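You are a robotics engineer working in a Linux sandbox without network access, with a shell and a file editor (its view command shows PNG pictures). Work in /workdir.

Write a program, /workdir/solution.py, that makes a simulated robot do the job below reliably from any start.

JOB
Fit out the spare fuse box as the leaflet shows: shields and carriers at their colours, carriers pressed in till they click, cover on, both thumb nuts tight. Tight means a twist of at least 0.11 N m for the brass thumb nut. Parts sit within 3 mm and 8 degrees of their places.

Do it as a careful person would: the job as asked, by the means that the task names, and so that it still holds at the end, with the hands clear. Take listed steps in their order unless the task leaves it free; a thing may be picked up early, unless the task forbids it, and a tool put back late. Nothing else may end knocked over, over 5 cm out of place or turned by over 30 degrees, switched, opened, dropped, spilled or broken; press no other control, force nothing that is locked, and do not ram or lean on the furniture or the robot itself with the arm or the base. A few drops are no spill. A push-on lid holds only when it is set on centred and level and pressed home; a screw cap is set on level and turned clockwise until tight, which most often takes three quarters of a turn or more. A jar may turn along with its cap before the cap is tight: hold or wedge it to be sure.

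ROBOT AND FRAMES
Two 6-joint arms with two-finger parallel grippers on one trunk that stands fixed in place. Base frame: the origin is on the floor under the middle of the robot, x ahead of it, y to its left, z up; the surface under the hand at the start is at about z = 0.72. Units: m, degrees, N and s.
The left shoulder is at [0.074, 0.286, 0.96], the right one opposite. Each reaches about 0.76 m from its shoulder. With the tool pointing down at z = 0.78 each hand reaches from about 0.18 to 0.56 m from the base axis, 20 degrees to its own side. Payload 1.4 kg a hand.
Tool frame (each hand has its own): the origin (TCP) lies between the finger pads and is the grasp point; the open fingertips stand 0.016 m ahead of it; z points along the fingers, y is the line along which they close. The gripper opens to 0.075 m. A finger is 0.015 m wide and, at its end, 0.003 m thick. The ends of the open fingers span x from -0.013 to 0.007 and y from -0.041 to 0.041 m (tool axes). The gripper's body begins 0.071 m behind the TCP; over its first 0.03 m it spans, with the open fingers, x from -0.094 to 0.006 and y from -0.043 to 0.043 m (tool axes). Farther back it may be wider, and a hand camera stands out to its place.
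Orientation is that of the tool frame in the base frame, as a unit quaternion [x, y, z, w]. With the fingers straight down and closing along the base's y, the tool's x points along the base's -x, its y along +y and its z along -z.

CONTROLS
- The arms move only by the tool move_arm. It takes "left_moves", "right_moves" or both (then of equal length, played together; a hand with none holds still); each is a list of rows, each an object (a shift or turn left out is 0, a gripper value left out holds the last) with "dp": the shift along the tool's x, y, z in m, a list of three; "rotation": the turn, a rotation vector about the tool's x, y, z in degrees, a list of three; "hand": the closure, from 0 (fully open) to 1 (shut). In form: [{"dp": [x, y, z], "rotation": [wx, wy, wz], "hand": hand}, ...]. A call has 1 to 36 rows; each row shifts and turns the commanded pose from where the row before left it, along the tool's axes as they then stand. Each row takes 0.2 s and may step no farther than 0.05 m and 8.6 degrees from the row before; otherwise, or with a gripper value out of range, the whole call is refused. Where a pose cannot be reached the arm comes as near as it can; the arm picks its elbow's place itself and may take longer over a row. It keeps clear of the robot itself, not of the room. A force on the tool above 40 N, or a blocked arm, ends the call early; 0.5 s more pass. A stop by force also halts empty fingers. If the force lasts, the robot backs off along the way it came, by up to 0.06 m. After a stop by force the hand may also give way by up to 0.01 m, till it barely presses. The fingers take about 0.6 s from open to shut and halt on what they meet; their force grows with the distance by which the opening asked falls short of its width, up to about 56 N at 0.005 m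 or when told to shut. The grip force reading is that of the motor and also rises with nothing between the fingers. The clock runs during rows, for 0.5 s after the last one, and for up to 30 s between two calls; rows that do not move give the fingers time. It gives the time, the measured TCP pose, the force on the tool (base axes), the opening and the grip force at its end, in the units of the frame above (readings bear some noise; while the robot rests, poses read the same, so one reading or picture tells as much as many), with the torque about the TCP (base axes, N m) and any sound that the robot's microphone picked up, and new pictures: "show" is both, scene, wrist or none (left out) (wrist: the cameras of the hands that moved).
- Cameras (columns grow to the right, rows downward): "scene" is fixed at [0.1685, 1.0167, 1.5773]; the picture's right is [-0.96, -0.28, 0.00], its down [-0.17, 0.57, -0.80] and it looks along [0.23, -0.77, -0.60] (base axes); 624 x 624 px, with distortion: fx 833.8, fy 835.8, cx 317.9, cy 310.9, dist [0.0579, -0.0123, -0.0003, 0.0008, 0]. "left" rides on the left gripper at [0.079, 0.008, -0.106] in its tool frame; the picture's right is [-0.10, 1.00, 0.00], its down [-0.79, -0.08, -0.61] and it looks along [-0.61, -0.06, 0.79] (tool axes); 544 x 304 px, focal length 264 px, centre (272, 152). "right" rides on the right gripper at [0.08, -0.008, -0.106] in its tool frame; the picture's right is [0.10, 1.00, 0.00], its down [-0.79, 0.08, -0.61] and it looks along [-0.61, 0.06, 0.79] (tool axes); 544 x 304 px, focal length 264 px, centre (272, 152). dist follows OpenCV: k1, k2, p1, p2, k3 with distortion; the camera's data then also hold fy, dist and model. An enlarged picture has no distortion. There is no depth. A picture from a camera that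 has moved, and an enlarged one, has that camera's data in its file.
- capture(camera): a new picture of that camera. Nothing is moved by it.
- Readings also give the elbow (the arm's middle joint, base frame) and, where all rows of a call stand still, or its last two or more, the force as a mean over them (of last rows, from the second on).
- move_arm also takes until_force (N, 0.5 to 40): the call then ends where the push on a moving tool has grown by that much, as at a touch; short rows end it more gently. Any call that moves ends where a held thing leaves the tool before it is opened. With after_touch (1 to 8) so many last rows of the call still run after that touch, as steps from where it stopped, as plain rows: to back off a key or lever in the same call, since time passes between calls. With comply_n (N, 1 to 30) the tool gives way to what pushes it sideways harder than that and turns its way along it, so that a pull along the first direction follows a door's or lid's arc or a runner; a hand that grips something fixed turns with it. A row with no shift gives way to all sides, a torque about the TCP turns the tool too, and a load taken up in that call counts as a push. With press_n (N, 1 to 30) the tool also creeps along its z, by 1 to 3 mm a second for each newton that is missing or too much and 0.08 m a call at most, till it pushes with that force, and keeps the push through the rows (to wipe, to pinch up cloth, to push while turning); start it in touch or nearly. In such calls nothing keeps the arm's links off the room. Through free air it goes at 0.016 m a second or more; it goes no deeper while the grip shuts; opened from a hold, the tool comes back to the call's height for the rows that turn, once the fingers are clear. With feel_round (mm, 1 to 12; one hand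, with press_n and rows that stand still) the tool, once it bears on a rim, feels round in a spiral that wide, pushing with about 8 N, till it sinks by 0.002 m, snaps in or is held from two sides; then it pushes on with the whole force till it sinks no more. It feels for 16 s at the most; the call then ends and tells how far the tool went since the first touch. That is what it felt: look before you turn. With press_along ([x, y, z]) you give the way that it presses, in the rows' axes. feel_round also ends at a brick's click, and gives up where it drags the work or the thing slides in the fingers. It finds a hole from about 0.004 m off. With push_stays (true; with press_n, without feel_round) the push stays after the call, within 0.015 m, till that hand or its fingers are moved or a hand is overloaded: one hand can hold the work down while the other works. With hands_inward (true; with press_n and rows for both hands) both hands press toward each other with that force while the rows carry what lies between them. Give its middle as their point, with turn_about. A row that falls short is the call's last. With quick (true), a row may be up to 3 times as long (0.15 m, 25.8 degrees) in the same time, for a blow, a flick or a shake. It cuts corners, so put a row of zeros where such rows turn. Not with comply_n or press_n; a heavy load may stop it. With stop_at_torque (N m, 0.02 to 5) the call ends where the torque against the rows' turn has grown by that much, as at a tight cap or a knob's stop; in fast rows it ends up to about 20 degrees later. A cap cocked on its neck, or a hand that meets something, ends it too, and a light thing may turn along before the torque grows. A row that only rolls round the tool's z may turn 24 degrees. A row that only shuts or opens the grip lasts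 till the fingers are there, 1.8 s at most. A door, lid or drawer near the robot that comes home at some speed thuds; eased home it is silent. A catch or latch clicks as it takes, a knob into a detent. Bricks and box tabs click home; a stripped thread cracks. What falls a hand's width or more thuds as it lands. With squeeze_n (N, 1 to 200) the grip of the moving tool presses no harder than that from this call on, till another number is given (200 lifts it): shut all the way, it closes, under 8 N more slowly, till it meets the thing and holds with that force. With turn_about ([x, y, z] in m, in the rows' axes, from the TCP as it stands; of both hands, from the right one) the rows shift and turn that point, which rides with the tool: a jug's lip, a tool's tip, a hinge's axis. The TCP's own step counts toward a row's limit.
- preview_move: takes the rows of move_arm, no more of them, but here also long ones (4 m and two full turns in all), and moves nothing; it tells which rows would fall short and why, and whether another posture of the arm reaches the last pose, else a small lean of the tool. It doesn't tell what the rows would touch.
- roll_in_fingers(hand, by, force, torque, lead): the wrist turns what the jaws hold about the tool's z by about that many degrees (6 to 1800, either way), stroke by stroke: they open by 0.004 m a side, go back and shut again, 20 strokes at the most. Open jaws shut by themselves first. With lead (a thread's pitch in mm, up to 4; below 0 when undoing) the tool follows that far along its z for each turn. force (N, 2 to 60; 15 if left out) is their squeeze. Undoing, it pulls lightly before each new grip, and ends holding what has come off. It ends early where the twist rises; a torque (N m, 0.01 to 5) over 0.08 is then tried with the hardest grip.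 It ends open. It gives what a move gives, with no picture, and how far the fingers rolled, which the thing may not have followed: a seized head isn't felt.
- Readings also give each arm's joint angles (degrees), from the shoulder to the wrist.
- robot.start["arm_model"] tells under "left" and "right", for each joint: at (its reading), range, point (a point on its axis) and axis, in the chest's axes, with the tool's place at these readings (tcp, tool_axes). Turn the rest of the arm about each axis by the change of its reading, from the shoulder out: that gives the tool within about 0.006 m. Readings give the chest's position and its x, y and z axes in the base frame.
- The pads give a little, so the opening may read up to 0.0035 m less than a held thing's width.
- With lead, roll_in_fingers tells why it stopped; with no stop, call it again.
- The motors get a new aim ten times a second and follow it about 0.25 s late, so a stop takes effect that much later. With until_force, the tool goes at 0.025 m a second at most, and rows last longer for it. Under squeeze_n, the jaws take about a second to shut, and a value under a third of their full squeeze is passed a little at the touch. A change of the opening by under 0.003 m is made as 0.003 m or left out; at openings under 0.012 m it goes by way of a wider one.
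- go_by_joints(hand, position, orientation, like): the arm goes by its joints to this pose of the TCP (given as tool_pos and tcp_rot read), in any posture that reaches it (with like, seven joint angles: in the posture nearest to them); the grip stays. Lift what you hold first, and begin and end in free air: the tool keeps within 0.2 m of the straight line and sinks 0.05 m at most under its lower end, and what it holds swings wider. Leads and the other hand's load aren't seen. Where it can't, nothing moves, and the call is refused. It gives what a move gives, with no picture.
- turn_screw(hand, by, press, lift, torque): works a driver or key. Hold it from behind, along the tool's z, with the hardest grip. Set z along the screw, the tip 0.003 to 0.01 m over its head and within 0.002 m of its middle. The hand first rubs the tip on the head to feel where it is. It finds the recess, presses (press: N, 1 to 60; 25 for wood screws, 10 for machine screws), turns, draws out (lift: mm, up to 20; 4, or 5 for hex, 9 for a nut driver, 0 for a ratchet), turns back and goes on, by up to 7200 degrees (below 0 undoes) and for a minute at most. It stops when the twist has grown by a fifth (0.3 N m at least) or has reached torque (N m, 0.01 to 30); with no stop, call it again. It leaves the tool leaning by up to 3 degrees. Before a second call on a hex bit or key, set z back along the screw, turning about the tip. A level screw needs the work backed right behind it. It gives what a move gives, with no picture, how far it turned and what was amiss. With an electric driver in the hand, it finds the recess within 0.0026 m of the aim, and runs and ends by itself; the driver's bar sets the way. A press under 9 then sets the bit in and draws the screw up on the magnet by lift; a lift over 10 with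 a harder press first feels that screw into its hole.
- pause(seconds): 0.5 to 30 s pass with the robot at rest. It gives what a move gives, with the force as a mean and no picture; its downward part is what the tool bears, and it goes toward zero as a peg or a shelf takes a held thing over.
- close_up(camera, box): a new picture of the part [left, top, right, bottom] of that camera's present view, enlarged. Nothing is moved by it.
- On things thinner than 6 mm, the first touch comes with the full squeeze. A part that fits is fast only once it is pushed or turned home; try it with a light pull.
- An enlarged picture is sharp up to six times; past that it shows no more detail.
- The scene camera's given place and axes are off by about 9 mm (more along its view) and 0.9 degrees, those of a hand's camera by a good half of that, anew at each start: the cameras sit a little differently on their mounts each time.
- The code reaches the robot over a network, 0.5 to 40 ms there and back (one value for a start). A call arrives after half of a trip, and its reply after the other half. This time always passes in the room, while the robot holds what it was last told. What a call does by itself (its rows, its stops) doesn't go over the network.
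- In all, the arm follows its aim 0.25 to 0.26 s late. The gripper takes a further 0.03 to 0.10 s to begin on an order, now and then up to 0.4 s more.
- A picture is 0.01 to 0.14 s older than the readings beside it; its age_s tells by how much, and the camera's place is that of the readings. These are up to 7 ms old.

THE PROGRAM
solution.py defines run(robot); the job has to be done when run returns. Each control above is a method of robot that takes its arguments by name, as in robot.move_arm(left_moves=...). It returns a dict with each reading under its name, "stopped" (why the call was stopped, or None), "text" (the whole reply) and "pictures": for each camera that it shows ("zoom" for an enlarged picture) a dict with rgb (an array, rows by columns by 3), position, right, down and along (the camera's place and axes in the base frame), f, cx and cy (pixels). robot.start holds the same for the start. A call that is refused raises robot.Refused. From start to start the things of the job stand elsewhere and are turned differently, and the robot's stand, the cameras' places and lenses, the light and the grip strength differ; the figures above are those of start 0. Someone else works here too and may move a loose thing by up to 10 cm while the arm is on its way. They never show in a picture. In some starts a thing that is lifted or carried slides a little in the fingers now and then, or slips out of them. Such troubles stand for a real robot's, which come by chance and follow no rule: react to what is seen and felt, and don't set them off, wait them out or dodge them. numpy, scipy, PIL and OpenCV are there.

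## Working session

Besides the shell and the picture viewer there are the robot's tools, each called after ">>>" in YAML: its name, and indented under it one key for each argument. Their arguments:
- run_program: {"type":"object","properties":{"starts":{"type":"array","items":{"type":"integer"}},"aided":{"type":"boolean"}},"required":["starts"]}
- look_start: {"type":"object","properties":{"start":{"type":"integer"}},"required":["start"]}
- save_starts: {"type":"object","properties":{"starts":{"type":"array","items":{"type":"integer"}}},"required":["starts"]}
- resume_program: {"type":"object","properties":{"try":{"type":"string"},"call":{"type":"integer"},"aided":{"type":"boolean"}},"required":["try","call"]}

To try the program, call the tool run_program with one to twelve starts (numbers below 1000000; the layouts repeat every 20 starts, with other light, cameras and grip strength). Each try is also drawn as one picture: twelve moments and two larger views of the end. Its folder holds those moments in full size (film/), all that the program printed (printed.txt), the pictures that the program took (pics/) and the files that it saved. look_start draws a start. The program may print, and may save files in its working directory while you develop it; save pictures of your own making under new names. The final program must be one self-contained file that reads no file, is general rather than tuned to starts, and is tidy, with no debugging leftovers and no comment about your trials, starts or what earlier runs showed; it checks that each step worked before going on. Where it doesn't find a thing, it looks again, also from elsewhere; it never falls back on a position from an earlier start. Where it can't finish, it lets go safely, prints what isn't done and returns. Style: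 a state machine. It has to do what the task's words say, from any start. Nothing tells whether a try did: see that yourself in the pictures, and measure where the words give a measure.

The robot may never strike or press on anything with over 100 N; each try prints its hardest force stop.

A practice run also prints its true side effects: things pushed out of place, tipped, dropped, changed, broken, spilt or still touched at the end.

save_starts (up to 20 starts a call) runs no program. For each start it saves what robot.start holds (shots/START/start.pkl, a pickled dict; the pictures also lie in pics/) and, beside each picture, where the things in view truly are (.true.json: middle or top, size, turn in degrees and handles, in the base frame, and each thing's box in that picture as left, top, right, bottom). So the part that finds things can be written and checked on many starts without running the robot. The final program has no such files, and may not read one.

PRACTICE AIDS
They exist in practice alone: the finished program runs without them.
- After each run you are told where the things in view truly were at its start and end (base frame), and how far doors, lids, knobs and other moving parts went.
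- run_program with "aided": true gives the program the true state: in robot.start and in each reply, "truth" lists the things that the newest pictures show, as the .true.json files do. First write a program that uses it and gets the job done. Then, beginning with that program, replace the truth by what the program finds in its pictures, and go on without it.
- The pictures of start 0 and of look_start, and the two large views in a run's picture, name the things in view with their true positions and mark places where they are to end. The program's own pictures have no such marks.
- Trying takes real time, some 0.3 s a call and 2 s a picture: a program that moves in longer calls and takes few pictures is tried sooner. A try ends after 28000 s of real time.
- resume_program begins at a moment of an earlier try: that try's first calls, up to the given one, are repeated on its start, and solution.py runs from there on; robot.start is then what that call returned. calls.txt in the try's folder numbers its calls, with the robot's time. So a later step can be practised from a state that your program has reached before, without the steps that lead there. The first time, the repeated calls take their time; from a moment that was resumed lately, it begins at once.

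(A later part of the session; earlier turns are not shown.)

>>> run_program:
  starts: [4,13,11]
  aided: true

```text
start 4: the program ran to its end; ended at 1457 s after 1021 calls; force stops 0; side effects: none; picture: runs/038_start4/film.png
truly, at the start (base frame, m): six-way fuse base middle [0.448, -0.03, 0.755], turned -90.0 degrees; green fuse shield middle [0.39, 0.276, 0.73], turned -24.0 degrees; red fuse shield middle [0.321, 0.343, 0.73], turned -91.0 degrees; yellow fuse shield middle [0.405, 0.202, 0.73], turned -91.0 degrees; blue fuse shield middle [0.319, 0.203, 0.73], turned -91.0 degrees; white fuse shield middle [0.407, 0.342, 0.73], turned -91.0 degrees; white fuse shield middle [0.32, 0.273, 0.73], turned -91.0 degrees; fuse cover middle [0.5, 0.271, 0.75], turned -91.0 degrees; green fuse carrier middle [0.341, -0.394, 0.745], turned -92.0 degrees; red fuse carrier middle [0.431, -0.257, 0.745], turned -92.0 degrees; yellow fuse carrier middle [0.345, -0.254, 0.745], turned -92.0 degrees; blue fuse carrier middle [0.48, -0.339, 0.734], turned 47.0 degrees; white fuse carrier middle [0.343, -0.324, 0.745], turned -92.0 degrees; white fuse carrier middle [0.427, -0.397, 0.745], turned -92.0 degrees; brass thumb nut middle [0.527, -0.3, 0.73], turned 75.0 degrees; brass thumb nut middle [0.514, -0.369, 0.73], turned -92.0 degrees
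truly, at the end (base frame, m): six-way fuse base middle [0.45, -0.03, 0.755], turned -91.0 degrees; fuse cover middle [0.451, -0.006, 0.766], turned -91.0 degrees; brass thumb nut middle [0.449, -0.111, 0.787], turned 55.0 degrees; brass thumb nut middle [0.452, 0.101, 0.787], turned -132.0 degrees; fuse carrier tray middle [0.435, -0.327, 0.731], turned -92.0 degrees; fuse shield tray middle [0.412, 0.272, 0.728], turned -91.0 degrees
fit: the green shield is not seen in the fingers
fit: the green shield is not seen in the fingers
fit: the green shield is not seen in the fingers
fit: the yellow shield does not go into its pocket
fit: the yellow shield is not seen in the fingers
fit: the yellow shield is not seen in the fingers
check: the yellow shield in way 4 does not sit well
check: the yellow shield in way 4 does not sit well
check: the yellow shield in way 4 does not sit well

start 13: the program ran to its end; ended at 430 s after 315 calls; force stops 0; side effects: fb carrier0 is still touched; picture: runs/038_start13/film.png
truly, at the start (base frame, m): six-way fuse base middle [0.482, 0.12, 0.755], turned -88.0 degrees; green fuse shield middle [0.501, 0.41, 0.73], turned -62.0 degrees; red fuse shield middle [0.406, 0.49, 0.73], turned -89.0 degrees; yellow fuse shield middle [0.495, 0.351, 0.73], turned -89.0 degrees; blue fuse shield middle [0.409, 0.35, 0.73], turned -89.0 degrees; white fuse shield middle [0.492, 0.491, 0.73], turned -89.0 degrees; white fuse shield middle [0.408, 0.42, 0.73], turned -89.0 degrees; fuse cover middle [0.588, 0.423, 0.75], turned -89.0 degrees; green fuse carrier middle [0.396, -0.255, 0.745], turned -90.0 degrees; red fuse carrier middle [0.482, -0.115, 0.745], turned -90.0 degrees; yellow fuse carrier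 middle [0.396, -0.115, 0.745], turned -90.0 degrees; blue fuse carrier middle [0.528, -0.184, 0.734], turned 179.0 degrees; white fuse carrier middle [0.396, -0.185, 0.745], turned -90.0 degrees; white fuse carrier middle [0.482, -0.255, 0.745], turned -90.0 degrees; brass thumb nut middle [0.545, -0.122, 0.73], turned -81.0 degrees; brass thumb nut middle [0.568, -0.225, 0.73], turned -90.0 degrees
truly, at the end (base frame, m): six-way fuse base middle [0.482, 0.12, 0.755], turned -88.0 degrees; green fuse shield middle [0.478, 0.224, 0.746], turned -88.0 degrees; red fuse shield middle [0.479, 0.193, 0.746], turned -88.0 degrees; yellow fuse shield middle [0.481, 0.16, 0.746], turned -88.0 degrees; blue fuse shield middle [0.482, 0.129, 0.746], turned -88.0 degrees; white fuse shield middle [0.483, 0.097, 0.746], turned -88.0 degrees; white fuse shield middle [0.484, 0.065, 0.746], turned -87.0 degrees; fuse cover middle [0.588, 0.423, 0.75], turned -89.0 degrees; green fuse carrier middle [0.481, 0.094, 0.785], turned -88.0 degrees; yellow fuse carrier middle [0.396, -0.115, 0.745], turned -90.0 degrees; fuse carrier tray middle [0.488, -0.185, 0.731], turned -90.0 degrees; fuse shield tray middle [0.5, 0.421, 0.728], turned -89.0 degrees; fuse box leaflet middle [0.786, 0.102, 0.853], turned -86.0 degrees
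fit: the base is not clearly seen
fit: the base is not clearly seen
fit: the base is not clearly seen
fit: the base is not clearly seen
fit: the base is not clearly seen
fit: the base is not clearly seen
fit: the base is not clearly seen
fit: the base is not clearly seen

start 11: the program ran to its end; ended at 1524 s after 974 calls; force stops 0; side effects: none; picture: runs/038_start11/film.png
truly, at the start (base frame, m): six-way fuse base middle [0.505, 0.074, 0.755], turned -98.0 degrees; green fuse shield middle [0.505, 0.4, 0.73], turned 154.0 degrees; red fuse shield middle [0.448, 0.456, 0.73], turned -91.0 degrees; yellow fuse shield middle [0.531, 0.314, 0.73], turned -91.0 degrees; blue fuse shield middle [0.445, 0.316, 0.73], turned -91.0 degrees; white fuse shield middle [0.534, 0.454, 0.73], turned -91.0 degrees; white fuse shield middle [0.446, 0.386, 0.73], turned -91.0 degrees; fuse cover middle [0.626, 0.382, 0.75], turned -91.0 degrees; green fuse carrier middle [0.452, -0.313, 0.745], turned -86.0 degrees; red fuse carrier middle [0.529, -0.168, 0.745], turned -86.0 degrees; yellow fuse carrier middle [0.443, -0.173, 0.745], turned -86.0 degrees; blue fuse carrier middle [0.534, -0.238, 0.745], turned -86.0 degrees; white fuse carrier middle [0.448, -0.243, 0.745], turned -86.0 degrees; white fuse carrier middle [0.538, -0.308, 0.745], turned -86.0 degrees; brass thumb nut middle [0.578, -0.164, 0.73], turned 6.0 degrees; brass thumb nut middle [0.622, -0.272, 0.73], turned -86.0 degrees
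truly, at the end (base frame, m): six-way fuse base middle [0.505, 0.075, 0.755], turned -98.0 degrees; fuse cover middle [0.509, 0.099, 0.766], turned -98.0 degrees; brass thumb nut middle [0.523, 0.204, 0.787], turned -1.0 degrees; brass thumb nut middle [0.502, -0.005, 0.792], turned -105.0 degrees; fuse carrier tray middle [0.54, -0.237, 0.731], turned -86.0 degrees; fuse shield tray middle [0.538, 0.384, 0.728], turned -91.0 degrees
check: the yellow shield in way 4 does not sit well
check: the yellow shield in way 4 does not sit well
pick: the fingers missed the brass nut
tighten: the nut is not on its stud
search: no part is seen for the brass nut
search: no part is seen for the brass nut
search: no part is seen for the brass nut
search: no part is seen for the brass nut
search: no part is seen for the brass nut
search: no part is seen for the brass nut
search: no part is seen for the brass nut
```

```bash
cd /workdir; ls -d runs/038*; for d in runs/038*; do echo $d; stat -c '%y %n' $d/log.txt $d/st*.pkl | sort | sed -n '1p;$p'; grep -e '^==' -e '^!!' -e finish $d/log.txt | cut -c1-100; cat $d/printed.txt | tail -8; done
```

```text
runs/038_start11
runs/038_start13
runs/038_start4
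runs/038_start11
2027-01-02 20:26:45.754516150 +0000 runs/038_start11/st41.pkl
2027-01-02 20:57:34.157706627 +0000 runs/038_start11/st974.pkl
== white shield -> white shield in way 1 left 0.5 0 10 1
== white shield -> white shield in way 2 left 0.5 0 10 1
== blue shield -> blue shield in way 3 left 0.8 0 10 1
== green shield -> green shield in way 6 left 1.2 0 10 -1
== red shield -> red shield in way 5 left 0.5 0 10 -1
== red shield -> red shield in way 5 left 1.2 0 10 -1
== yellow shield -> yellow shield in way 4 left 2.5 90 10 1
!! the yellow shield in way 4 does not sit well
== yellow shield -> yellow shield in way 4 left 2.7 270 10 1
!! the yellow shield in way 4 does not sit well
== yellow shield -> yellow shield in way 4 left 2.7 90 10 1
== green carrier -> white carrier in way 2 right 3.4 0 35 -1
== green carrier -> green carrier in way 6 left 1.2 0 28 -1
== red carrier -> white carrier in way 2 right 2.4 0 35 -1
== red carrier -> red carrier in way 5 left 0.6 0 20 -1
== yellow carrier -> white carrier in way 2 right 3.4 0 35 -1
== yellow carrier -> yellow carrier in way 4 left 0.6 0 20 -1
== blue carrier -> white carrier in way 2 right 2.4 0 35 -1
== blue carrier -> blue carrier in way 3 left 0.6 0 20 -1
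== white carrier -> white carrier in way 2 right 1.5 0 35 -1
== white carrier -> white carrier in way 1 right 2.7 270 28 -1
== cream cover -> cream cover left 1.7 0 28 0
== brass nut -> brass nut right 4.3 0 28 0
!! the fingers missed the brass nut
== brass nut -> brass nut right 4.0 30 28 0
== brass nut -> brass nut left 3.0 0 20 0
== brass nut -> brass nut right 3.7 0 20 0
!! the nut is not on its stud
!! no part is seen for the brass nut
!! no part is seen for the brass nut
!! no part is seen for the brass nut
!! no part is seen for the brass nut
!! no part is seen for the brass nut
!! no part is seen for the brass nut
!! no part is seen for the brass nut
tighten: the nut is not on its stud
search: no part is seen for the brass nut
search: no part is seen for the brass nut
search: no part is seen for the brass nut
search: no part is seen for the brass nut
search: no part is seen for the brass nut
search: no part is seen for the brass nut
search: no part is seen for the brass nut
runs/038_start13
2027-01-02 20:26:49.964610669 +0000 runs/038_start13/st41.pkl
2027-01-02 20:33:14.053712836 +0000 runs/038_start13/log.txt
== white shield -> white shield in way 1 left 0.5 0 10 1
== white shield -> white shield in way 2 left 0.5 0 10 1
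== blue shield -> blue shield in way 3 left 0.7 0 10 1
== green shield -> green shield in way 6 left 0.6 0 10 -1
== red shield -> red shield in way 5 left 0.5 0 10 -1
== yellow shield -> yellow shield in way 4 left 1.7 270 10 -1
== green carrier -> white carrier in way 2 right 2.8 0 35 -1
!! the base is not clearly seen
!! the base is not clearly seen
!! the base is not clearly seen
== green carrier -> white carrier in way 2 right 3.4 0 35 -1
!! the base is not clearly seen
!! the base is not clearly seen
!! the base is not clearly seen
== green carrier -> white carrier in way 2 right 3.4 0 35 -1
== green carrier -> white carrier in way 2 right 3.4 0 35 -1
!! the base is not clearly seen
!! the base is not clearly seen
fit: the base is not clearly seen
fit: the base is not clearly seen
fit: the base is not clearly seen
fit: the base is not clearly seen
fit: the base is not clearly seen
fit: the base is not clearly seen
fit: the base is not clearly seen
fit: the base is not clearly seen
runs/038_start4
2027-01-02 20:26:53.452861681 +0000 runs/038_start4/st43.pkl
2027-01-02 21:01:14.112420536 +0000 runs/038_start4/st1020.pkl
== white shield -> white shield in way 1 left 0.9 0 20 1
== white shield -> white shield in way 2 left 0.5 0 10 1
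== blue shield -> blue shield in way 3 left 0.9 0 10 1
== green shield -> green shield in way 6 left 1.4 0 10 -1
!! the green shield is not seen in the fingers
!! the green shield is not seen in the fingers
!! the green shield is not seen in the fingers
== green shield -> green shield in way 6 left 0.8 0 10 -1
== red shield -> red shield in way 5 left 0.5 0 10 -1
== yellow shield -> yellow shield in way 4 left 2.7 270 10 1
!! the yellow shield does not go into its pocket
!! the yellow shield is not seen in the fingers
!! the yellow shield is not seen in the fingers
== yellow shield -> yellow shield in way 4 left 2.1 270 20 -1
!! the yellow shield in way 4 does not sit well
== yellow shield -> yellow shield in way 4 left 3.3 270 20 -1
!! the yellow shield in way 4 does not sit well
== yellow shield -> yellow shield in way 4 left 3.2 270 20 -1
!! the yellow shield in way 4 does not sit well
== yellow shield -> yellow shield in way 4 right 3.3 90 20 1
== green carrier -> green carrier in way 6 right 1.1 0 28 -1
== red carrier -> red carrier in way 5 right 0.5 0 20 -1
== yellow carrier -> yellow carrier in way 4 right 0.5 0 20 -1
== blue carrier -> <<run_path>.Rest object at 0x7fe695ba2150> right 11.6 0 35 0
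== blue carrier -> <<run_path>.Rest object at 0x7fe699b1f260> right 5.3 90 42 10
== blue carrier -> blue carrier in way 3 right 0.1 0 10 -1
== white carrier -> white carrier in way 2 right 0.1 0 10 -1
== white carrier -> white carrier in way 1 right 1.3 0 10 1
== cream cover -> cream cover left 1.2 180 20 0
== brass nut -> brass nut right 2.8 0 28 0
== brass nut -> brass nut left 0.5 0 10 0
== brass nut -> brass nut right 0.9 0 10 0
# finish 1452.7
fit: the green shield is not seen in the fingers
fit: the green shield is not seen in the fingers
fit: the yellow shield does not go into its pocket
fit: the yellow shield is not seen in the fingers
fit: the yellow shield is not seen in the fingers
check: the yellow shield in way 4 does not sit well
check: the yellow shield in way 4 does not sit well
check: the yellow shield in way 4 does not sit well
```

```bash
cd /workdir; awk '/== green shield/,/== green carrier/' runs/038_start4/log.txt | grep -v -e '   base 0.[78]' -e '   off' -e '   gap' -e '   see' -e '^#' | cut -c1-130 | head -120
```

```text
== green shield -> green shield in way 6 left 1.4 0 10 -1
   held 0.84 [ 0.08 -0.03  0.1   0.05  0.32 -0.41]
   held 0.54 [-1.02  0.02 -1.51 -0.1   5.51 -0.13]
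!! the green shield is not seen in the fingers
   held 0.52 [ 0.97  0.02 -3.47  0.05  4.7  -0.58]
!! the green shield is not seen in the fingers
   held 0.55 [ 0.72 -0.01 -3.18 -0.09  4.85 -0.5 ]
!! the green shield is not seen in the fingers
@ call 153
== green shield -> green shield in way 6 left 0.8 0 10 -1
   held 0.85 [ 0.08 -0.04  0.03  0.04  0.22  0.13]
   held 0.85 [-0.73  0.06  0.67 -0.18  0.33 -0.07]
  corner [ 2.13  2.46 27.95] [ 8.47 -3.98  0.43]
   held 0.85 [-0.18  0.03  0.16  0.03  0.11  0.06]
  corner [3.6  3.17 9.47] [ 9.21 -4.35  0.5 ]
   held 0.84 [-0.17  0.02  0.19  0.15  0.11 -0.09]
  corner [1.55 3.28 0.27] [ 9.2  -4.13  0.33]
   held 0.80 [-0.1  -0.01  0.07 -0.15  0.05  0.04]
  corner [-0.19 -0.04  0.14] [ 9.39 -4.65  0.61]
  sits green shield 0.81 0.81 [ 0.04 -0.13  0.03  0.01 -0.06 -0.08] [-0.29 -0.2   0.44 -0.14  0.02 -0.07]
@ call 183
== red shield -> red shield in way 5 left 0.5 0 10 -1
   held 0.85 [ 0.43 -0.11 -0.63 -0.04 -0.3  -0.35]
   held 0.85 [-1.23  0.1   1.22 -0.04  0.78 -0.11]
  corner [-0.41  2.7  26.24] [ 8.93 -3.75  0.25]
   held 0.85 [-0.01  0.02  0.02  0.11  0.    0.02]
  corner [2.81 1.64 9.4 ] [ 8.79 -4.55  0.35]
   held 0.85 [ 0.02 -0.06  0.03 -0.18 -0.12 -0.07]
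  corner [2.64 1.83 0.41] [ 8.73 -4.56  0.26]
   held 0.81 [-0.29  0.04  0.26  0.03  0.15  0.03]
  corner [-0.26  0.8   0.72] [ 9.24 -4.39  0.93]
   held 0.80 [-0.06  0.01  0.05  0.08  0.02  0.  ]
  corner [-0.32 -0.06  0.7 ] [ 9.36 -4.54  0.9 ]
  sits red shield 0.80 0.82 [-0.4  -0.65  0.05  0.02 -0.11 -0.06] [-2.13 -0.99  2.02 -0.63  0.71  0.01]
@ call 214
== yellow shield -> yellow shield in way 4 left 2.7 270 10 1
   held 0.81 [-0.08  0.97  0.56  3.4  -0.08  0.08]
   held 0.61 [ 0.03 -0.15 -2.79 12.46  0.02 -0.07]
  corner [ 3.11  1.54 23.14] [ 3.9  -3.85 -0.21]
   held 0.61 [-0.07 -0.18 -0.17  0.41  0.26 -0.23]
  corner [2.19 3.62 9.17] [-8.29 -4.56 -1.06]
   held 0.63 [ 0.03 -0.12  0.03 -0.29 -0.12 -0.  ]
  corner [4.41 2.54 4.07] [-9.21 -4.59 -0.32]
   held 0.64 [-0.02 -0.33 -0.17 -0.09  0.06  0.14]
  corner [4.47 3.36 4.08] [-9.36 -4.39  0.27]
   held 0.65 [-0.01 -0.03 -0.01 -0.03  0.04 -0.12]
  corner [4.65 3.35 4.02] [-9.41 -4.46  0.04]
   held 0.63 [-0.01  0.13  0.07  0.06  0.07 -0.16]
  corner [4.82 3.14 4.02] [-9.34 -4.47 -0.26]
   held 0.62 [ 0.04 -0.1  -0.05 -0.02 -0.16  0.36]
  corner [4.91 3.45 3.9 ] [-9.39 -4.68  0.05]
   held 0.62 [-0.    0.14  0.07  0.07  0.01 -0.21]
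  corner [5.12 3.26 3.9 ] [-9.32 -4.75 -0.27]
   held 0.61 [ 0.01 -0.09 -0.04 -0.03 -0.08  0.18]
  corner [5.26 3.51 3.8 ] [-9.37 -4.91 -0.13]
   held 0.63 [ 0.    0.01  0.    0.03 -0.04 -0.02]
  corner [5.37 3.57 3.75] [-9.36 -5.   -0.2 ]
!! the yellow shield does not go into its pocket
   held 0.59 [ 0.04  0.17  0.1   1.13 -0.15 -0.1 ]
!! the yellow shield is not seen in the fingers
   held 0.62 [-0.04  0.53  0.18  0.36  0.19 -0.24]
  corner [ 0.71 -0.11 22.93] [-8.24 -3.74 -0.43]
   held 0.63 [ 0.02 -0.05  0.03 -0.23 -0.04  0.16]
  corner [2.94 2.26 7.5 ] [-9.12 -4.33 -0.25]
   held 0.62 [ 0.01 -0.25 -0.09 -0.02 -0.07 -0.18]
  corner [5.09 2.54 3.78] [-9.06 -5.   -0.32]
   held 0.61 [-0.03  0.05  0.03  0.02  0.13 -0.17]
  corner [5.17 2.42 3.87] [-9.05 -4.9  -0.5 ]
   held 0.63 [-0.02 -0.25 -0.14 -0.05  0.1  -0.23]
  corner [5.54 2.99 3.79] [-9.16 -4.83 -0.61]
   held 0.64 [-0.02  0.21  0.07  0.72  0.11 -0.09]
  corner [5.7  3.69 3.77] [-8.67 -4.69 -0.03]
   held 0.65 [ 0.04 -0.1  -0.14  1.   -0.03 -0.28]
  corner [5.91 4.43 3.28] [-7.97 -4.95 -0.41]
   held 0.60 [-0.03  0.29  0.14  0.07  0.02  0.04]
!! the yellow shield is not seen in the fingers
@ call 293
== yellow shield -> yellow shield in way 4 left 2.1 270 20 -1
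   held 0.84 [-0.12 -0.39  0.29  0.31 -0.18 -0.34]
   held 0.85 [-0.05 -0.28 -0.23 -0.96  0.26 -0.19]
  corner [-0.36  3.34 22.07] [ 8.66 -3.67 -0.02]
   held 0.85 [-0.    0.08  0.01  0.23 -0.03 -0.05]
  corner [4.75 2.98 9.32] [ 9.21 -4.34  0.21]
   held 0.81 [-0.03 -0.01  0.08 -0.12  0.15 -0.12]
  corner [4.34 3.36 0.58] [ 8.74 -4.12  0.49]
   held 0.85 [-0.01  0.02  0.02  0.06  0.05 -0.01]
  corner [ 0.15 -0.08 -0.32] [ 9.39 -4.58  0.79]
  sits yellow shield 0.72 0.66 [-0.46 -0.44 -0.03 -0.01 -0.02 -0.14] [-1.36  1.81  2.85  1.66  4.41 -3.19]
!! the yellow shield in way 4 does not sit well
@ call 324
== yellow shield -> yellow shield in way 4 left 3.3 270 20 -1
   held 0.84 [-0.11 -0.   -0.16  1.49  0.18 -0.26]
   held 0.84 [-0.06 -0.65 -1.83 -1.4   0.28 -0.15]
  corner [ 4.43  2.18 27.33] [ 7.64 -3.82  0.21]
   held 0.85 [ 0.02  0.07 -0.02  0.59 -0.11  0.06]
  corner [3.92 4.34 8.71] [ 9.75 -4.44  0.48]
   held 0.83 [-0.   -0.08  0.02 -0.13  0.08 -0.06]
  corner [4.43 1.88 0.19] [ 8.72 -4.59  0.35]
   held 0.85 [-0.    0.14  0.09  0.07 -0.03  0.04]
  corner [ 1.92 -0.14 -0.39] [ 9.47 -5.    0.7 ]
   held 0.85 [-0.01 -0.04 -0.02 -0.03  0.04 -0.04]
  corner [ 0.14 -0.2  -0.42] [ 9.46 -4.94  0.88]
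  sits yellow shield 0.72 0.74 [-0.21 -0.44 -0.04  0.01  0.01 -0.16] [-1.48  3.96  5.29  3.3   6.19 -4.45]
!! the yellow shield in way 4 does not sit well
@ call 356
== yellow shield -> yellow shield in way 4 left 3.2 270 20 -1
   held 0.83 [-0.12 -0.08  0.24  1.72  0.26 -0.23]
   held 0.84 [-0.04 -0.38 -0.23 -1.14  0.14 -0.19]
  corner [ 4.5   1.52 27.86] [ 7.64 -4.32  0.08]
   held 0.85 [ 0.03  0.13  0.05  0.55 -0.13  0.02]
  corner [3.86 3.54 8.54] [ 9.76 -4.41  0.67]
   held 0.83 [-0.02  0.    0.08 -0.2   0.11 -0.09]
  corner [2.63 2.25 0.6 ] [ 9.02 -4.14  0.18]
   held 0.85 [-0.   -0.05 -0.04 -0.06  0.02  0.05]
  corner [ 0.19 -0.15 -0.07] [ 9.15 -4.24  0.91]
  sits yellow shield 0.72 0.74 [-0.31 -0.33 -0.04 -0.   -0.02 -0.07] [-1.59  4.03  5.24  3.3   6.66 -4.66]
!! the yellow shield in way 4 does not sit well
@ call 387
== yellow shield -> yellow shield in way 4 right 3.3 90 20 1
   held 0.84 [-0.03  0.9  -0.25 -1.03  0.22  0.3 ]
```

```bash
cd /workdir && cat src/b_edges.py src/c_view.py
```

```text
# ---------------------------------------------------------------- edge models

class Solid:
    """A convex body, normals . x <= offsets, that hides what lies behind it."""

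    def __init__(self, normals, offsets):
        self.normals, self.offsets = np.array(normals, float), np.array(offsets, float)

    @staticmethod
    def box(lo, hi):
        return Solid(np.r_[np.eye(3), -np.eye(3)], np.r_[hi, np.negative(lo)])

    @staticmethod
    def around(points):
        planes = np.unique(ConvexHull(points).equations.round(6), axis=0)
        return Solid(planes[:, :3], -planes[:, 3])

    def moved(self, T, grow=0.0):
        normals = self.normals @ T[:3, :3].T
        return Solid(normals, self.offsets + normals @ T[:3, 3] + grow)

    def hides(self, eye, P):
        gap = self.offsets - self.normals @ eye
        rate = (P - eye) @ self.normals.T
        with np.errstate(divide='ignore', invalid='ignore'):
            at = gap / rate
        enter = np.where(rate < 0, at, 0).max(1)
        leave = np.where(rate >= 0, at, 1).min(1)
        return np.maximum(enter, 0) < np.minimum(leave, 1)

    def depth(self, P):
        """How far points lie inside; below 0 outside."""
        return (self.offsets[:, None] - self.normals @ np.atleast_2d(P).T).min(0)


class Shape:
    """A thing's edges as sample points, in its own frame. Lengths are given in mm.

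    Each sample has a place, a direction, an outward side, the normals of the two faces that
    meet there, a rounding radius, and whether it is darker (-1) or brighter (1) outside.
    """

    def __init__(self, step):
        self.step, self.rows, self.tags, self.solids, self.faces = step, [], [], [], []

    def paint(self, paint, normal, xs, ys, zs):
        """Spots on one face that all show the same paint."""
        self.faces.append((paint, normal, np.array(list(itertools.product(xs, ys, zs))) * MM))

    def line(self, a, b, out, face, other=None, radius=0, outline=False, sign=0, tag='',
             margin=0.6, step=None):
        a, b = np.array(a, float), np.array(b, float)
        length = np.linalg.norm(b - a)
        along, inner = (b - a) / length, max(length - 2 * margin, 0)
        n = max(1, round(inner / (step or self.step)))
        for s in (length - inner) / 2 + (np.arange(n) + 0.5) * inner / n:
            self.rows.append(np.r_[(a + s * along) * MM, along, out, face,
                                   face if other is None else other, radius * MM, outline, sign])
            self.tags.append(tag)

    def patch(self, x0, x1, y0, y1, z, face=Z, **kw):
        """A rectangle drawn on a level face."""
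        for x, out in ((x0, -X), (x1, X)):
            self.line((x, y0, z), (x, y1, z), out, face, **kw)
        for y, out in ((y0, -Y), (y1, Y)):
            self.line((x0, y, z), (x1, y, z), out, face, **kw)

    def ring(self, x, y, z, r, n, face=Z, wall=False, **kw):
        for a in (np.arange(n) + 0.5) * 2 * np.pi / n:
            out, along = np.array([np.cos(a), np.sin(a), 0]), np.array([-np.sin(a), np.cos(a), 0])
            p = np.array([x, y, z]) + r * out
            self.line(p - along / 9, p + along / 9, out + face * wall, face,
                      out if wall else face, **kw)

    def box(self, lo, hi, radius=0, outline=True, solid=True, without=(), **kw):
        """A box with rounded edges; `without` names faces whose edges are left out."""
        lo, hi = np.array(lo, float), np.array(hi, float)
        ends = {-1: lo + radius, 1: hi - radius}
        for k in range(3):
            i, j = (k + 1) % 3, (k + 2) % 3
            for si in (-1, 1):
                for sj in (-1, 1):
                    if (i, si) in without or (j, sj) in without:
                        continue
                    a, b = ends[-1].copy(), ends[1].copy()
                    a[i] = b[i] = ends[si][i]
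                    a[j] = b[j] = ends[sj][j]
                    f, g = si * np.eye(3)[i], sj * np.eye(3)[j]
                    self.line(a, b, f + g, f, g, radius, outline, **kw)
        if solid:
            inset = 0.3 + 0.35 * radius
            self.solids.append(Solid.box((lo + inset) * MM, (hi - inset) * MM))

    def rod(self, x, y, z0, z1, r, **kw):
        self.box((x - r, y - r, z0 - r), (x + r, y + r, z1 + r), r, solid=False,
                 without=((2, -1), (2, 1)), **kw)

    def done(self):
        a = np.array(self.rows)
        self.P, self.along, self.out, self.face, self.other = (a[:, k:k + 3] for k in range(0, 15, 3))
        self.radius, self.outline, self.sign = a[:, 15], a[:, 16] > 0, a[:, 17]
        self.tags = np.array(self.tags)
        return self

    def seen_from(self, eye, hiders=()):
        """The samples that show from this place, and where on their roundings they lie."""
        ray = unit(eye - self.P)
        a, b = dots(ray, self.face), dots(ray, self.other)
        shows = np.maximum(a, b) > 0.03
        shows &= ~self.outline | (np.minimum(a, b) <= 0.03)
        k = np.flatnonzero(shows)
        side = unit(np.cross(self.along[k], ray[k]))
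        side *= np.where(dots(side, self.out[k]) < 0, -1, 1)[:, None]
        P = self.P[k] + side * self.radius[k, None]
        free = np.ones(len(k), bool)
        for solid in (*self.solids, *hiders):
            free &= ~solid.hides(eye, P)
        return k[free], P[free], side[free]


# ---------------------------------------------------------------- pictures

class View:
    """A hand camera's picture. Things in it are placed in the camera's frame."""

    def __init__(self, picture):
        self.rgb = np.ascontiguousarray(picture['rgb'])
        self.f, self.cx, self.cy = picture['f'], picture['cx'] - 0.5, picture['cy'] - 0.5
        self.height, self.width = self.rgb.shape[:2]
        self.blurs = {}

    def blurred(self, sigma):
        if sigma not in self.blurs:
            self.blurs[sigma] = cv2.GaussianBlur(self.rgb.astype(np.float32), (0, 0), sigma)
        return self.blurs[sigma]

    def project(self, C):
        return C[..., :2] / np.maximum(C[..., 2:], 1e-3) * self.f + (self.cx, self.cy)

    def rays(self, uv):
        uv = np.asarray(uv, float)
        return np.concatenate([(uv - (self.cx, self.cy)) / self.f, np.ones(uv.shape[:-1] + (1,))], -1)

    def inside(self, uv, margin=2):
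        return ((uv >= margin) & (uv <= (self.width - 1 - margin, self.height - 1 - margin))).all(-1)

    def colours(self, uv, sigma=0.6):
        m = uv.reshape(-1, uv.shape[-2], 2).astype(np.float32)
        got = cv2.remap(self.blurred(sigma), m[..., 0], m[..., 1], cv2.INTER_LINEAR,
                        borderMode=cv2.BORDER_REPLICATE)
        return got.reshape(uv.shape[:-1] + (3,))


class Trace:
    """A shape's edges as one picture would show them with the shape at pose T."""

    def __init__(self, view, shape, T, hiders=(), tags=None):
        back = inv(T)
        k, P, side = shape.seen_from(back[:3, 3], [s.moved(back) for s in hiders])
        C = apply(T, P)
        uv = view.project(C)
        along = view.project(apply(T, P + 1e-4 * shape.along[k])) - uv
        keep = view.inside(uv) & (C[:, 2] > 0.02)
        keep &= np.linalg.norm(along, axis=1) * C[:, 2] / view.f > 2e-5
        if tags is not None:
            keep &= np.isin(shape.tags[k], tags)
        self.view, self.k, self.uv, self.along = view, k[keep], uv[keep], unit(along[keep])
        P, C, side = P[keep], C[keep], side[keep]
        normal = self.along[:, ::-1] * (1, -1)
        outward = view.project(apply(T, P + 1e-4 * side)) - self.uv
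        self.normal = normal * np.where(dots(normal, outward) < 0, -1, 1)[:, None]
        self.sign, self.tags = shape.sign[self.k], shape.tags[self.k]
        self.scale = view.f / C[:, 2]
        pull = np.c_[self.normal, -dots(self.normal, C[:, :2]) / C[:, 2]] * self.scale[:, None]
        pull = pull @ T[:3, :3]
        self.J = np.c_[pull, np.cross(P, pull)]

    def strength(self, step):
        """How much a colour step across the samples looks like their edge."""
        size = np.linalg.norm(step, axis=-1)
        sign = self.sign.reshape((-1,) + (1,) * (size.ndim - 1))
        return np.where(sign * step.sum(-1) < 0, 0.15 * size, size)

    def find_edges(self, reach):
        """Edge candidates within `reach` pixels of each sample: offsets and their merit."""
        d = np.arange(-reach - 1.5, reach + 1.51, 0.5)
        line = self.uv[:, None] + d[None, :, None] * self.normal[:, None]
        colour = sum(self.view.colours(line + t * self.along[:, None]) for t in (-1.5, 0, 1.5)) / 3
        s = self.strength(colour[:, 4:] - colour[:, :-4])
        a, b, c = s[:, :-2], s[:, 1:-1], s[:, 2:]
        peak = (b > a) & (b >= c) & self.view.inside(line[:, 3:-3], 1)
        merit = np.where(peak, b * b / (b * b + 14 ** 2) * np.sqrt(b / (s.max(1, keepdims=True) + 1e-6)), 0)
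        at = d[3:-3] + 0.25 * (a - c) / np.minimum(a - 2 * b + c, -1e-6)
        best = np.argsort(-merit, axis=1)[:, :4]
        self.offset = np.take_along_axis(np.where(peak, at, 0), best, 1)
        self.merit = np.take_along_axis(merit, best, 1)

    def match(self, step, sigma):
        """Each sample's likely edge offset after a pose step, and the trust in it."""
        miss = self.offset - (self.J @ step)[:, None]
        w = self.merit * np.exp(-0.5 * (miss / sigma) ** 2)
        total = w.sum(1)
        return (w * self.offset).sum(1) / (total + 1e-9), total / (total + 0.15)

    def best_shift(self, reach):
        """The shift of the whole trace, in pixels, under which it lies best on edges."""
        pitch = max(1.5, reach / 12)
        g = np.arange(-reach, reach + 0.1, pitch)
        grid = np.stack(np.meshgrid(g, g), -1).reshape(-1, 2)
        at = self.uv[:, None] + grid
        across = self.normal[:, None] * pitch
        blur = round(0.6 * pitch, 1)
        s = self.strength(self.view.colours(at + across, blur) - self.view.colours(at - across, blur))
        score = (s / (s + 40)).mean(0) * (1 - 0.08 * (grid ** 2).sum(1) / reach ** 2)
        return grid[score.argmax()]


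class Fit:
    """A shape's pose in the camera's frame, fitted to the edges in one or more pictures.

    `prior` holds the standard deviations of the guess along the shape's own axes; `reach` is
    how far the edges are looked for, and `search` how far the shape may lie aside, in mm.
    """

    def __init__(self, views, shape, guess, prior, hiders=(), reach=2.0, search=0.0, start=None,
                 tags=None):
        T = guess if start is None else start
        self.T, self.score, self.count, self.cov = T, 0.0, 0, np.diag(prior ** 2)
        self.traces = []
        trace = Trace(views[0], shape, T, hiders, tags)
        if search and len(trace.k) > 5:
            scale = np.median(trace.scale)
            aside = trace.best_shift(search * MM * scale) / scale
            T = pose(np.r_[aside, 0]) @ T
        for width in (reach, reach / 2, reach / 4, 0):
            traces = [Trace(v, shape, T, hiders, tags) for v in views]
            traces = [t for t in traces if len(t.k)]
            if sum(len(t.k) for t in traces) < 6:
                return
            pixels = [max(width * MM * np.median(t.scale), 2.0) for t in traces]
            for t, px in zip(traces, pixels):
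                t.find_edges(np.ceil(px + 1))
            step, off = np.zeros(6), untwist(inv(guess) @ T)
            for share in (0.5, 0.4, 0.3, 0.25):
                H, g = np.diag(prior ** -2.0), -off / prior ** 2
                for t, px in zip(traces, pixels):
                    sigma = max(px * share, 0.6)
                    offset, trust = t.match(step, sigma)
                    w = trust / (sigma ** 2 + 0.5)
                    H, g = H + (t.J.T * w) @ t.J, g + t.J.T @ (w * offset)
                step = np.linalg.solve(H, g)
            T = T @ twist(step)
        for t in traces:
            t.hit = t.match(step, 0.8)[1]
        hits = np.concatenate([t.hit for t in traces])
        self.T, self.cov, self.traces = pose(T[:3, 3], square(T[:3, :3])), np.linalg.inv(H), traces
        self.score, self.count = hits.mean(), len(hits)

    def share(self, *tags):
        """How well the edges with these tags were found, and how many of them show."""
        hits = np.concatenate([np.zeros(0)] + [t.hit[np.isin(t.tags, tags)] for t in self.traces])
        return (hits.mean() if len(hits) else 0.0), len(hits)
```

```bash
cd /workdir && wc -l src/*.py && cat src/a_geom.py src/c_view.py
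```

```text
  108 src/a_geom.py
  120 src/b_edges.py
  144 src/c_view.py
  180 src/d_shapes.py
  354 src/e_arm.py
  240 src/f_find.py
  102 src/g_plan.py
  175 src/h_world.py
  357 src/i_skills.py
  233 src/j_job.py
 2013 total
import functools
import itertools

import cv2
import numpy as np
from scipy.spatial import ConvexHull
from scipy.spatial.transform import Rotation

MM = 0.001
X, Y, Z = np.eye(3)


# ---------------------------------------------------------------- poses (4 x 4)

def rot(axis, degrees):
    return cv2.Rodrigues(np.asarray(axis, float) * np.radians(degrees))[0]


def rotvec(R):
    return Rotation.from_matrix(R).as_rotvec()


def pose(p=(0, 0, 0), R=None):
    T = np.eye(4)
    T[:3, 3] = p
    if R is not None:
        T[:3, :3] = R
    return T


def shift(x=0.0, y=0.0, z=0.0):
    return pose((x, y, z))


def turn(axis, degrees):
    return pose(R=rot(axis, degrees))


def inv(T):
    return pose(-T[:3, :3].T @ T[:3, 3], T[:3, :3].T)


def apply(T, P):
    return np.asarray(P) @ T[:3, :3].T + T[:3, 3]


def twist(d):
    """The pose for a small step: three shifts, then a rotation vector."""
    return pose(d[:3], cv2.Rodrigues(np.array(d[3:], float))[0])


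def untwist(T):
    return np.r_[T[:3, 3], rotvec(T[:3, :3])]


def lever(offset):
    """Turns a twist about one point into the twist of a point so far from it."""
    L = np.eye(6)
    L[:3, 3:] = np.cross(offset, np.eye(3))
    return L


def spread(mm, degrees):
    """Standard deviations of a twist."""
    return np.r_[np.ones(3) * mm * MM, np.radians(np.ones(3) * degrees)]


def yaw_of(T):
    return np.degrees(np.arctan2(T[1, 0] - T[0, 1], T[0, 0] + T[1, 1]))


def tilt_of(T):
    return np.degrees(np.arccos(np.clip(T[2, 2], -1, 1)))


def flat(x, y, z, yaw):
    return pose((x, y, z), rot(Z, yaw))


def wrap(degrees, period=360):
    return (degrees + period / 2) % period - period / 2


def levelled(T, z=None):
    return flat(T[0, 3], T[1, 3], T[2, 3] if z is None else z, yaw_of(T))


def square(R):
    """The rotation nearest to a matrix of rounded axes."""
    return Rotation.from_matrix(R).as_matrix()


def norm(v):
    return np.linalg.norm(v, axis=-1)


def unit(v):
    return v / (norm(v)[..., None] + 1e-12)


def corners(lo, hi):
    return np.array(list(itertools.product(*zip(lo, hi))), float)


def dots(a, b):
    return np.einsum('ij,ij->i', a, b)


# ---------------------------------------------------------------- pictures

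class View:
    """A hand camera's picture. Things in it are placed in the camera's frame."""

    def __init__(self, picture):
        self.rgb = np.ascontiguousarray(picture['rgb'])
        self.f, self.cx, self.cy = picture['f'], picture['cx'] - 0.5, picture['cy'] - 0.5
        self.height, self.width = self.rgb.shape[:2]
        self.blurs = {}

    def blurred(self, sigma):
        if sigma not in self.blurs:
            self.blurs[sigma] = cv2.GaussianBlur(self.rgb.astype(np.float32), (0, 0), sigma)
        return self.blurs[sigma]

    def project(self, C):
        return C[..., :2] / np.maximum(C[..., 2:], 1e-3) * self.f + (self.cx, self.cy)

    def rays(self, uv):
        uv = np.asarray(uv, float)
        return np.concatenate([(uv - (self.cx, self.cy)) / self.f, np.ones(uv.shape[:-1] + (1,))], -1)

    def inside(self, uv, margin=2):
        return ((uv >= margin) & (uv <= (self.width - 1 - margin, self.height - 1 - margin))).all(-1)

    def colours(self, uv, sigma=0.6):
        m = uv.reshape(-1, uv.shape[-2], 2).astype(np.float32)
        got = cv2.remap(self.blurred(sigma), m[..., 0], m[..., 1], cv2.INTER_LINEAR,
                        borderMode=cv2.BORDER_REPLICATE)
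        return got.reshape(uv.shape[:-1] + (3,))


class Trace:
    """A shape's edges as one picture would show them with the shape at pose T."""

    def __init__(self, view, shape, T, hiders=(), tags=None):
        back = inv(T)
        k, P, side = shape.seen_from(back[:3, 3], [s.moved(back) for s in hiders])
        C = apply(T, P)
        uv = view.project(C)
        along = view.project(apply(T, P + 1e-4 * shape.along[k])) - uv
        keep = view.inside(uv) & (C[:, 2] > 0.02)
        keep &= np.linalg.norm(along, axis=1) * C[:, 2] / view.f > 2e-5
        if tags is not None:
            keep &= np.isin(shape.tags[k], tags)
        self.view, self.k, self.uv, self.along = view, k[keep], uv[keep], unit(along[keep])
        P, C, side = P[keep], C[keep], side[keep]
        normal = self.along[:, ::-1] * (1, -1)
        outward = view.project(apply(T, P + 1e-4 * side)) - self.uv
        self.normal = normal * np.where(dots(normal, outward) < 0, -1, 1)[:, None]
        self.sign, self.tags = shape.sign[self.k], shape.tags[self.k]
        self.scale = view.f / C[:, 2]
        pull = np.c_[self.normal, -dots(self.normal, C[:, :2]) / C[:, 2]] * self.scale[:, None]
        pull = pull @ T[:3, :3]
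        self.J = np.c_[pull, np.cross(P, pull)]

    def strength(self, step):
        """How much a colour step across the samples looks like their edge."""
        size = np.linalg.norm(step, axis=-1)
        sign = self.sign.reshape((-1,) + (1,) * (size.ndim - 1))
        return np.where(sign * step.sum(-1) < 0, 0.15 * size, size)

    def find_edges(self, reach):
        """Edge candidates within `reach` pixels of each sample: offsets and their merit."""
        d = np.arange(-reach - 1.5, reach + 1.51, 0.5)
        line = self.uv[:, None] + d[None, :, None] * self.normal[:, None]
        colour = sum(self.view.colours(line + t * self.along[:, None]) for t in (-1.5, 0, 1.5)) / 3
        s = self.strength(colour[:, 4:] - colour[:, :-4])
        a, b, c = s[:, :-2], s[:, 1:-1], s[:, 2:]
        peak = (b > a) & (b >= c) & self.view.inside(line[:, 3:-3], 1)
        merit = np.where(peak, b * b / (b * b + 14 ** 2) * np.sqrt(b / (s.max(1, keepdims=True) + 1e-6)), 0)
        at = d[3:-3] + 0.25 * (a - c) / np.minimum(a - 2 * b + c, -1e-6)
        best = np.argsort(-merit, axis=1)[:, :4]
        self.offset = np.take_along_axis(np.where(peak, at, 0), best, 1)
        self.merit = np.take_along_axis(merit, best, 1)

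    def match(self, step, sigma):
        """Each sample's likely edge offset after a pose step, and the trust in it."""
        miss = self.offset - (self.J @ step)[:, None]
        w = self.merit * np.exp(-0.5 * (miss / sigma) ** 2)
        total = w.sum(1)
        return (w * self.offset).sum(1) / (total + 1e-9), total / (total + 0.15)

    def best_shift(self, reach):
        """The shift of the whole trace, in pixels, under which it lies best on edges."""
        pitch = max(1.5, reach / 12)
        g = np.arange(-reach, reach + 0.1, pitch)
        grid = np.stack(np.meshgrid(g, g), -1).reshape(-1, 2)
        at = self.uv[:, None] + grid
        across = self.normal[:, None] * pitch
        blur = round(0.6 * pitch, 1)
        s = self.strength(self.view.colours(at + across, blur) - self.view.colours(at - across, blur))
        score = (s / (s + 40)).mean(0) * (1 - 0.08 * (grid ** 2).sum(1) / reach ** 2)
        return grid[score.argmax()]


class Fit:
    """A shape's pose in the camera's frame, fitted to the edges in one or more pictures.

    `prior` holds the standard deviations of the guess along the shape's own axes; `reach` is
    how far the edges are looked for, and `search` how far the shape may lie aside, in mm.
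    """

    def __init__(self, views, shape, guess, prior, hiders=(), reach=2.0, search=0.0, start=None,
                 tags=None):
        T = guess if start is None else start
        self.T, self.score, self.count, self.cov = T, 0.0, 0, np.diag(prior ** 2)
        self.traces = []
        trace = Trace(views[0], shape, T, hiders, tags)
        if search and len(trace.k) > 5:
            scale = np.median(trace.scale)
            aside = trace.best_shift(search * MM * scale) / scale
            T = pose(np.r_[aside, 0]) @ T
        for width in (reach, reach / 2, reach / 4, 0):
            traces = [Trace(v, shape, T, hiders, tags) for v in views]
            traces = [t for t in traces if len(t.k)]
            if sum(len(t.k) for t in traces) < 6:
                return
            pixels = [max(width * MM * np.median(t.scale), 2.0) for t in traces]
            for t, px in zip(traces, pixels):
                t.find_edges(np.ceil(px + 1))
            step, off = np.zeros(6), untwist(inv(guess) @ T)
            for share in (0.5, 0.4, 0.3, 0.25):
                H, g = np.diag(prior ** -2.0), -off / prior ** 2
                for t, px in zip(traces, pixels):
                    sigma = max(px * share, 0.6)
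                    offset, trust = t.match(step, sigma)
                    w = trust / (sigma ** 2 + 0.5)
                    H, g = H + (t.J.T * w) @ t.J, g + t.J.T @ (w * offset)
                step = np.linalg.solve(H, g)
            T = T @ twist(step)
        for t in traces:
            t.hit = t.match(step, 0.8)[1]
        hits = np.concatenate([t.hit for t in traces])
        self.T, self.cov, self.traces = pose(T[:3, 3], square(T[:3, :3])), np.linalg.inv(H), traces
        self.score, self.count = hits.mean(), len(hits)

    def share(self, *tags):
        """How well the edges with these tags were found, and how many of them show."""
        hits = np.concatenate([np.zeros(0)] + [t.hit[np.isin(t.tags, tags)] for t in self.traces])
        return (hits.mean() if len(hits) else 0.0), len(hits)
```

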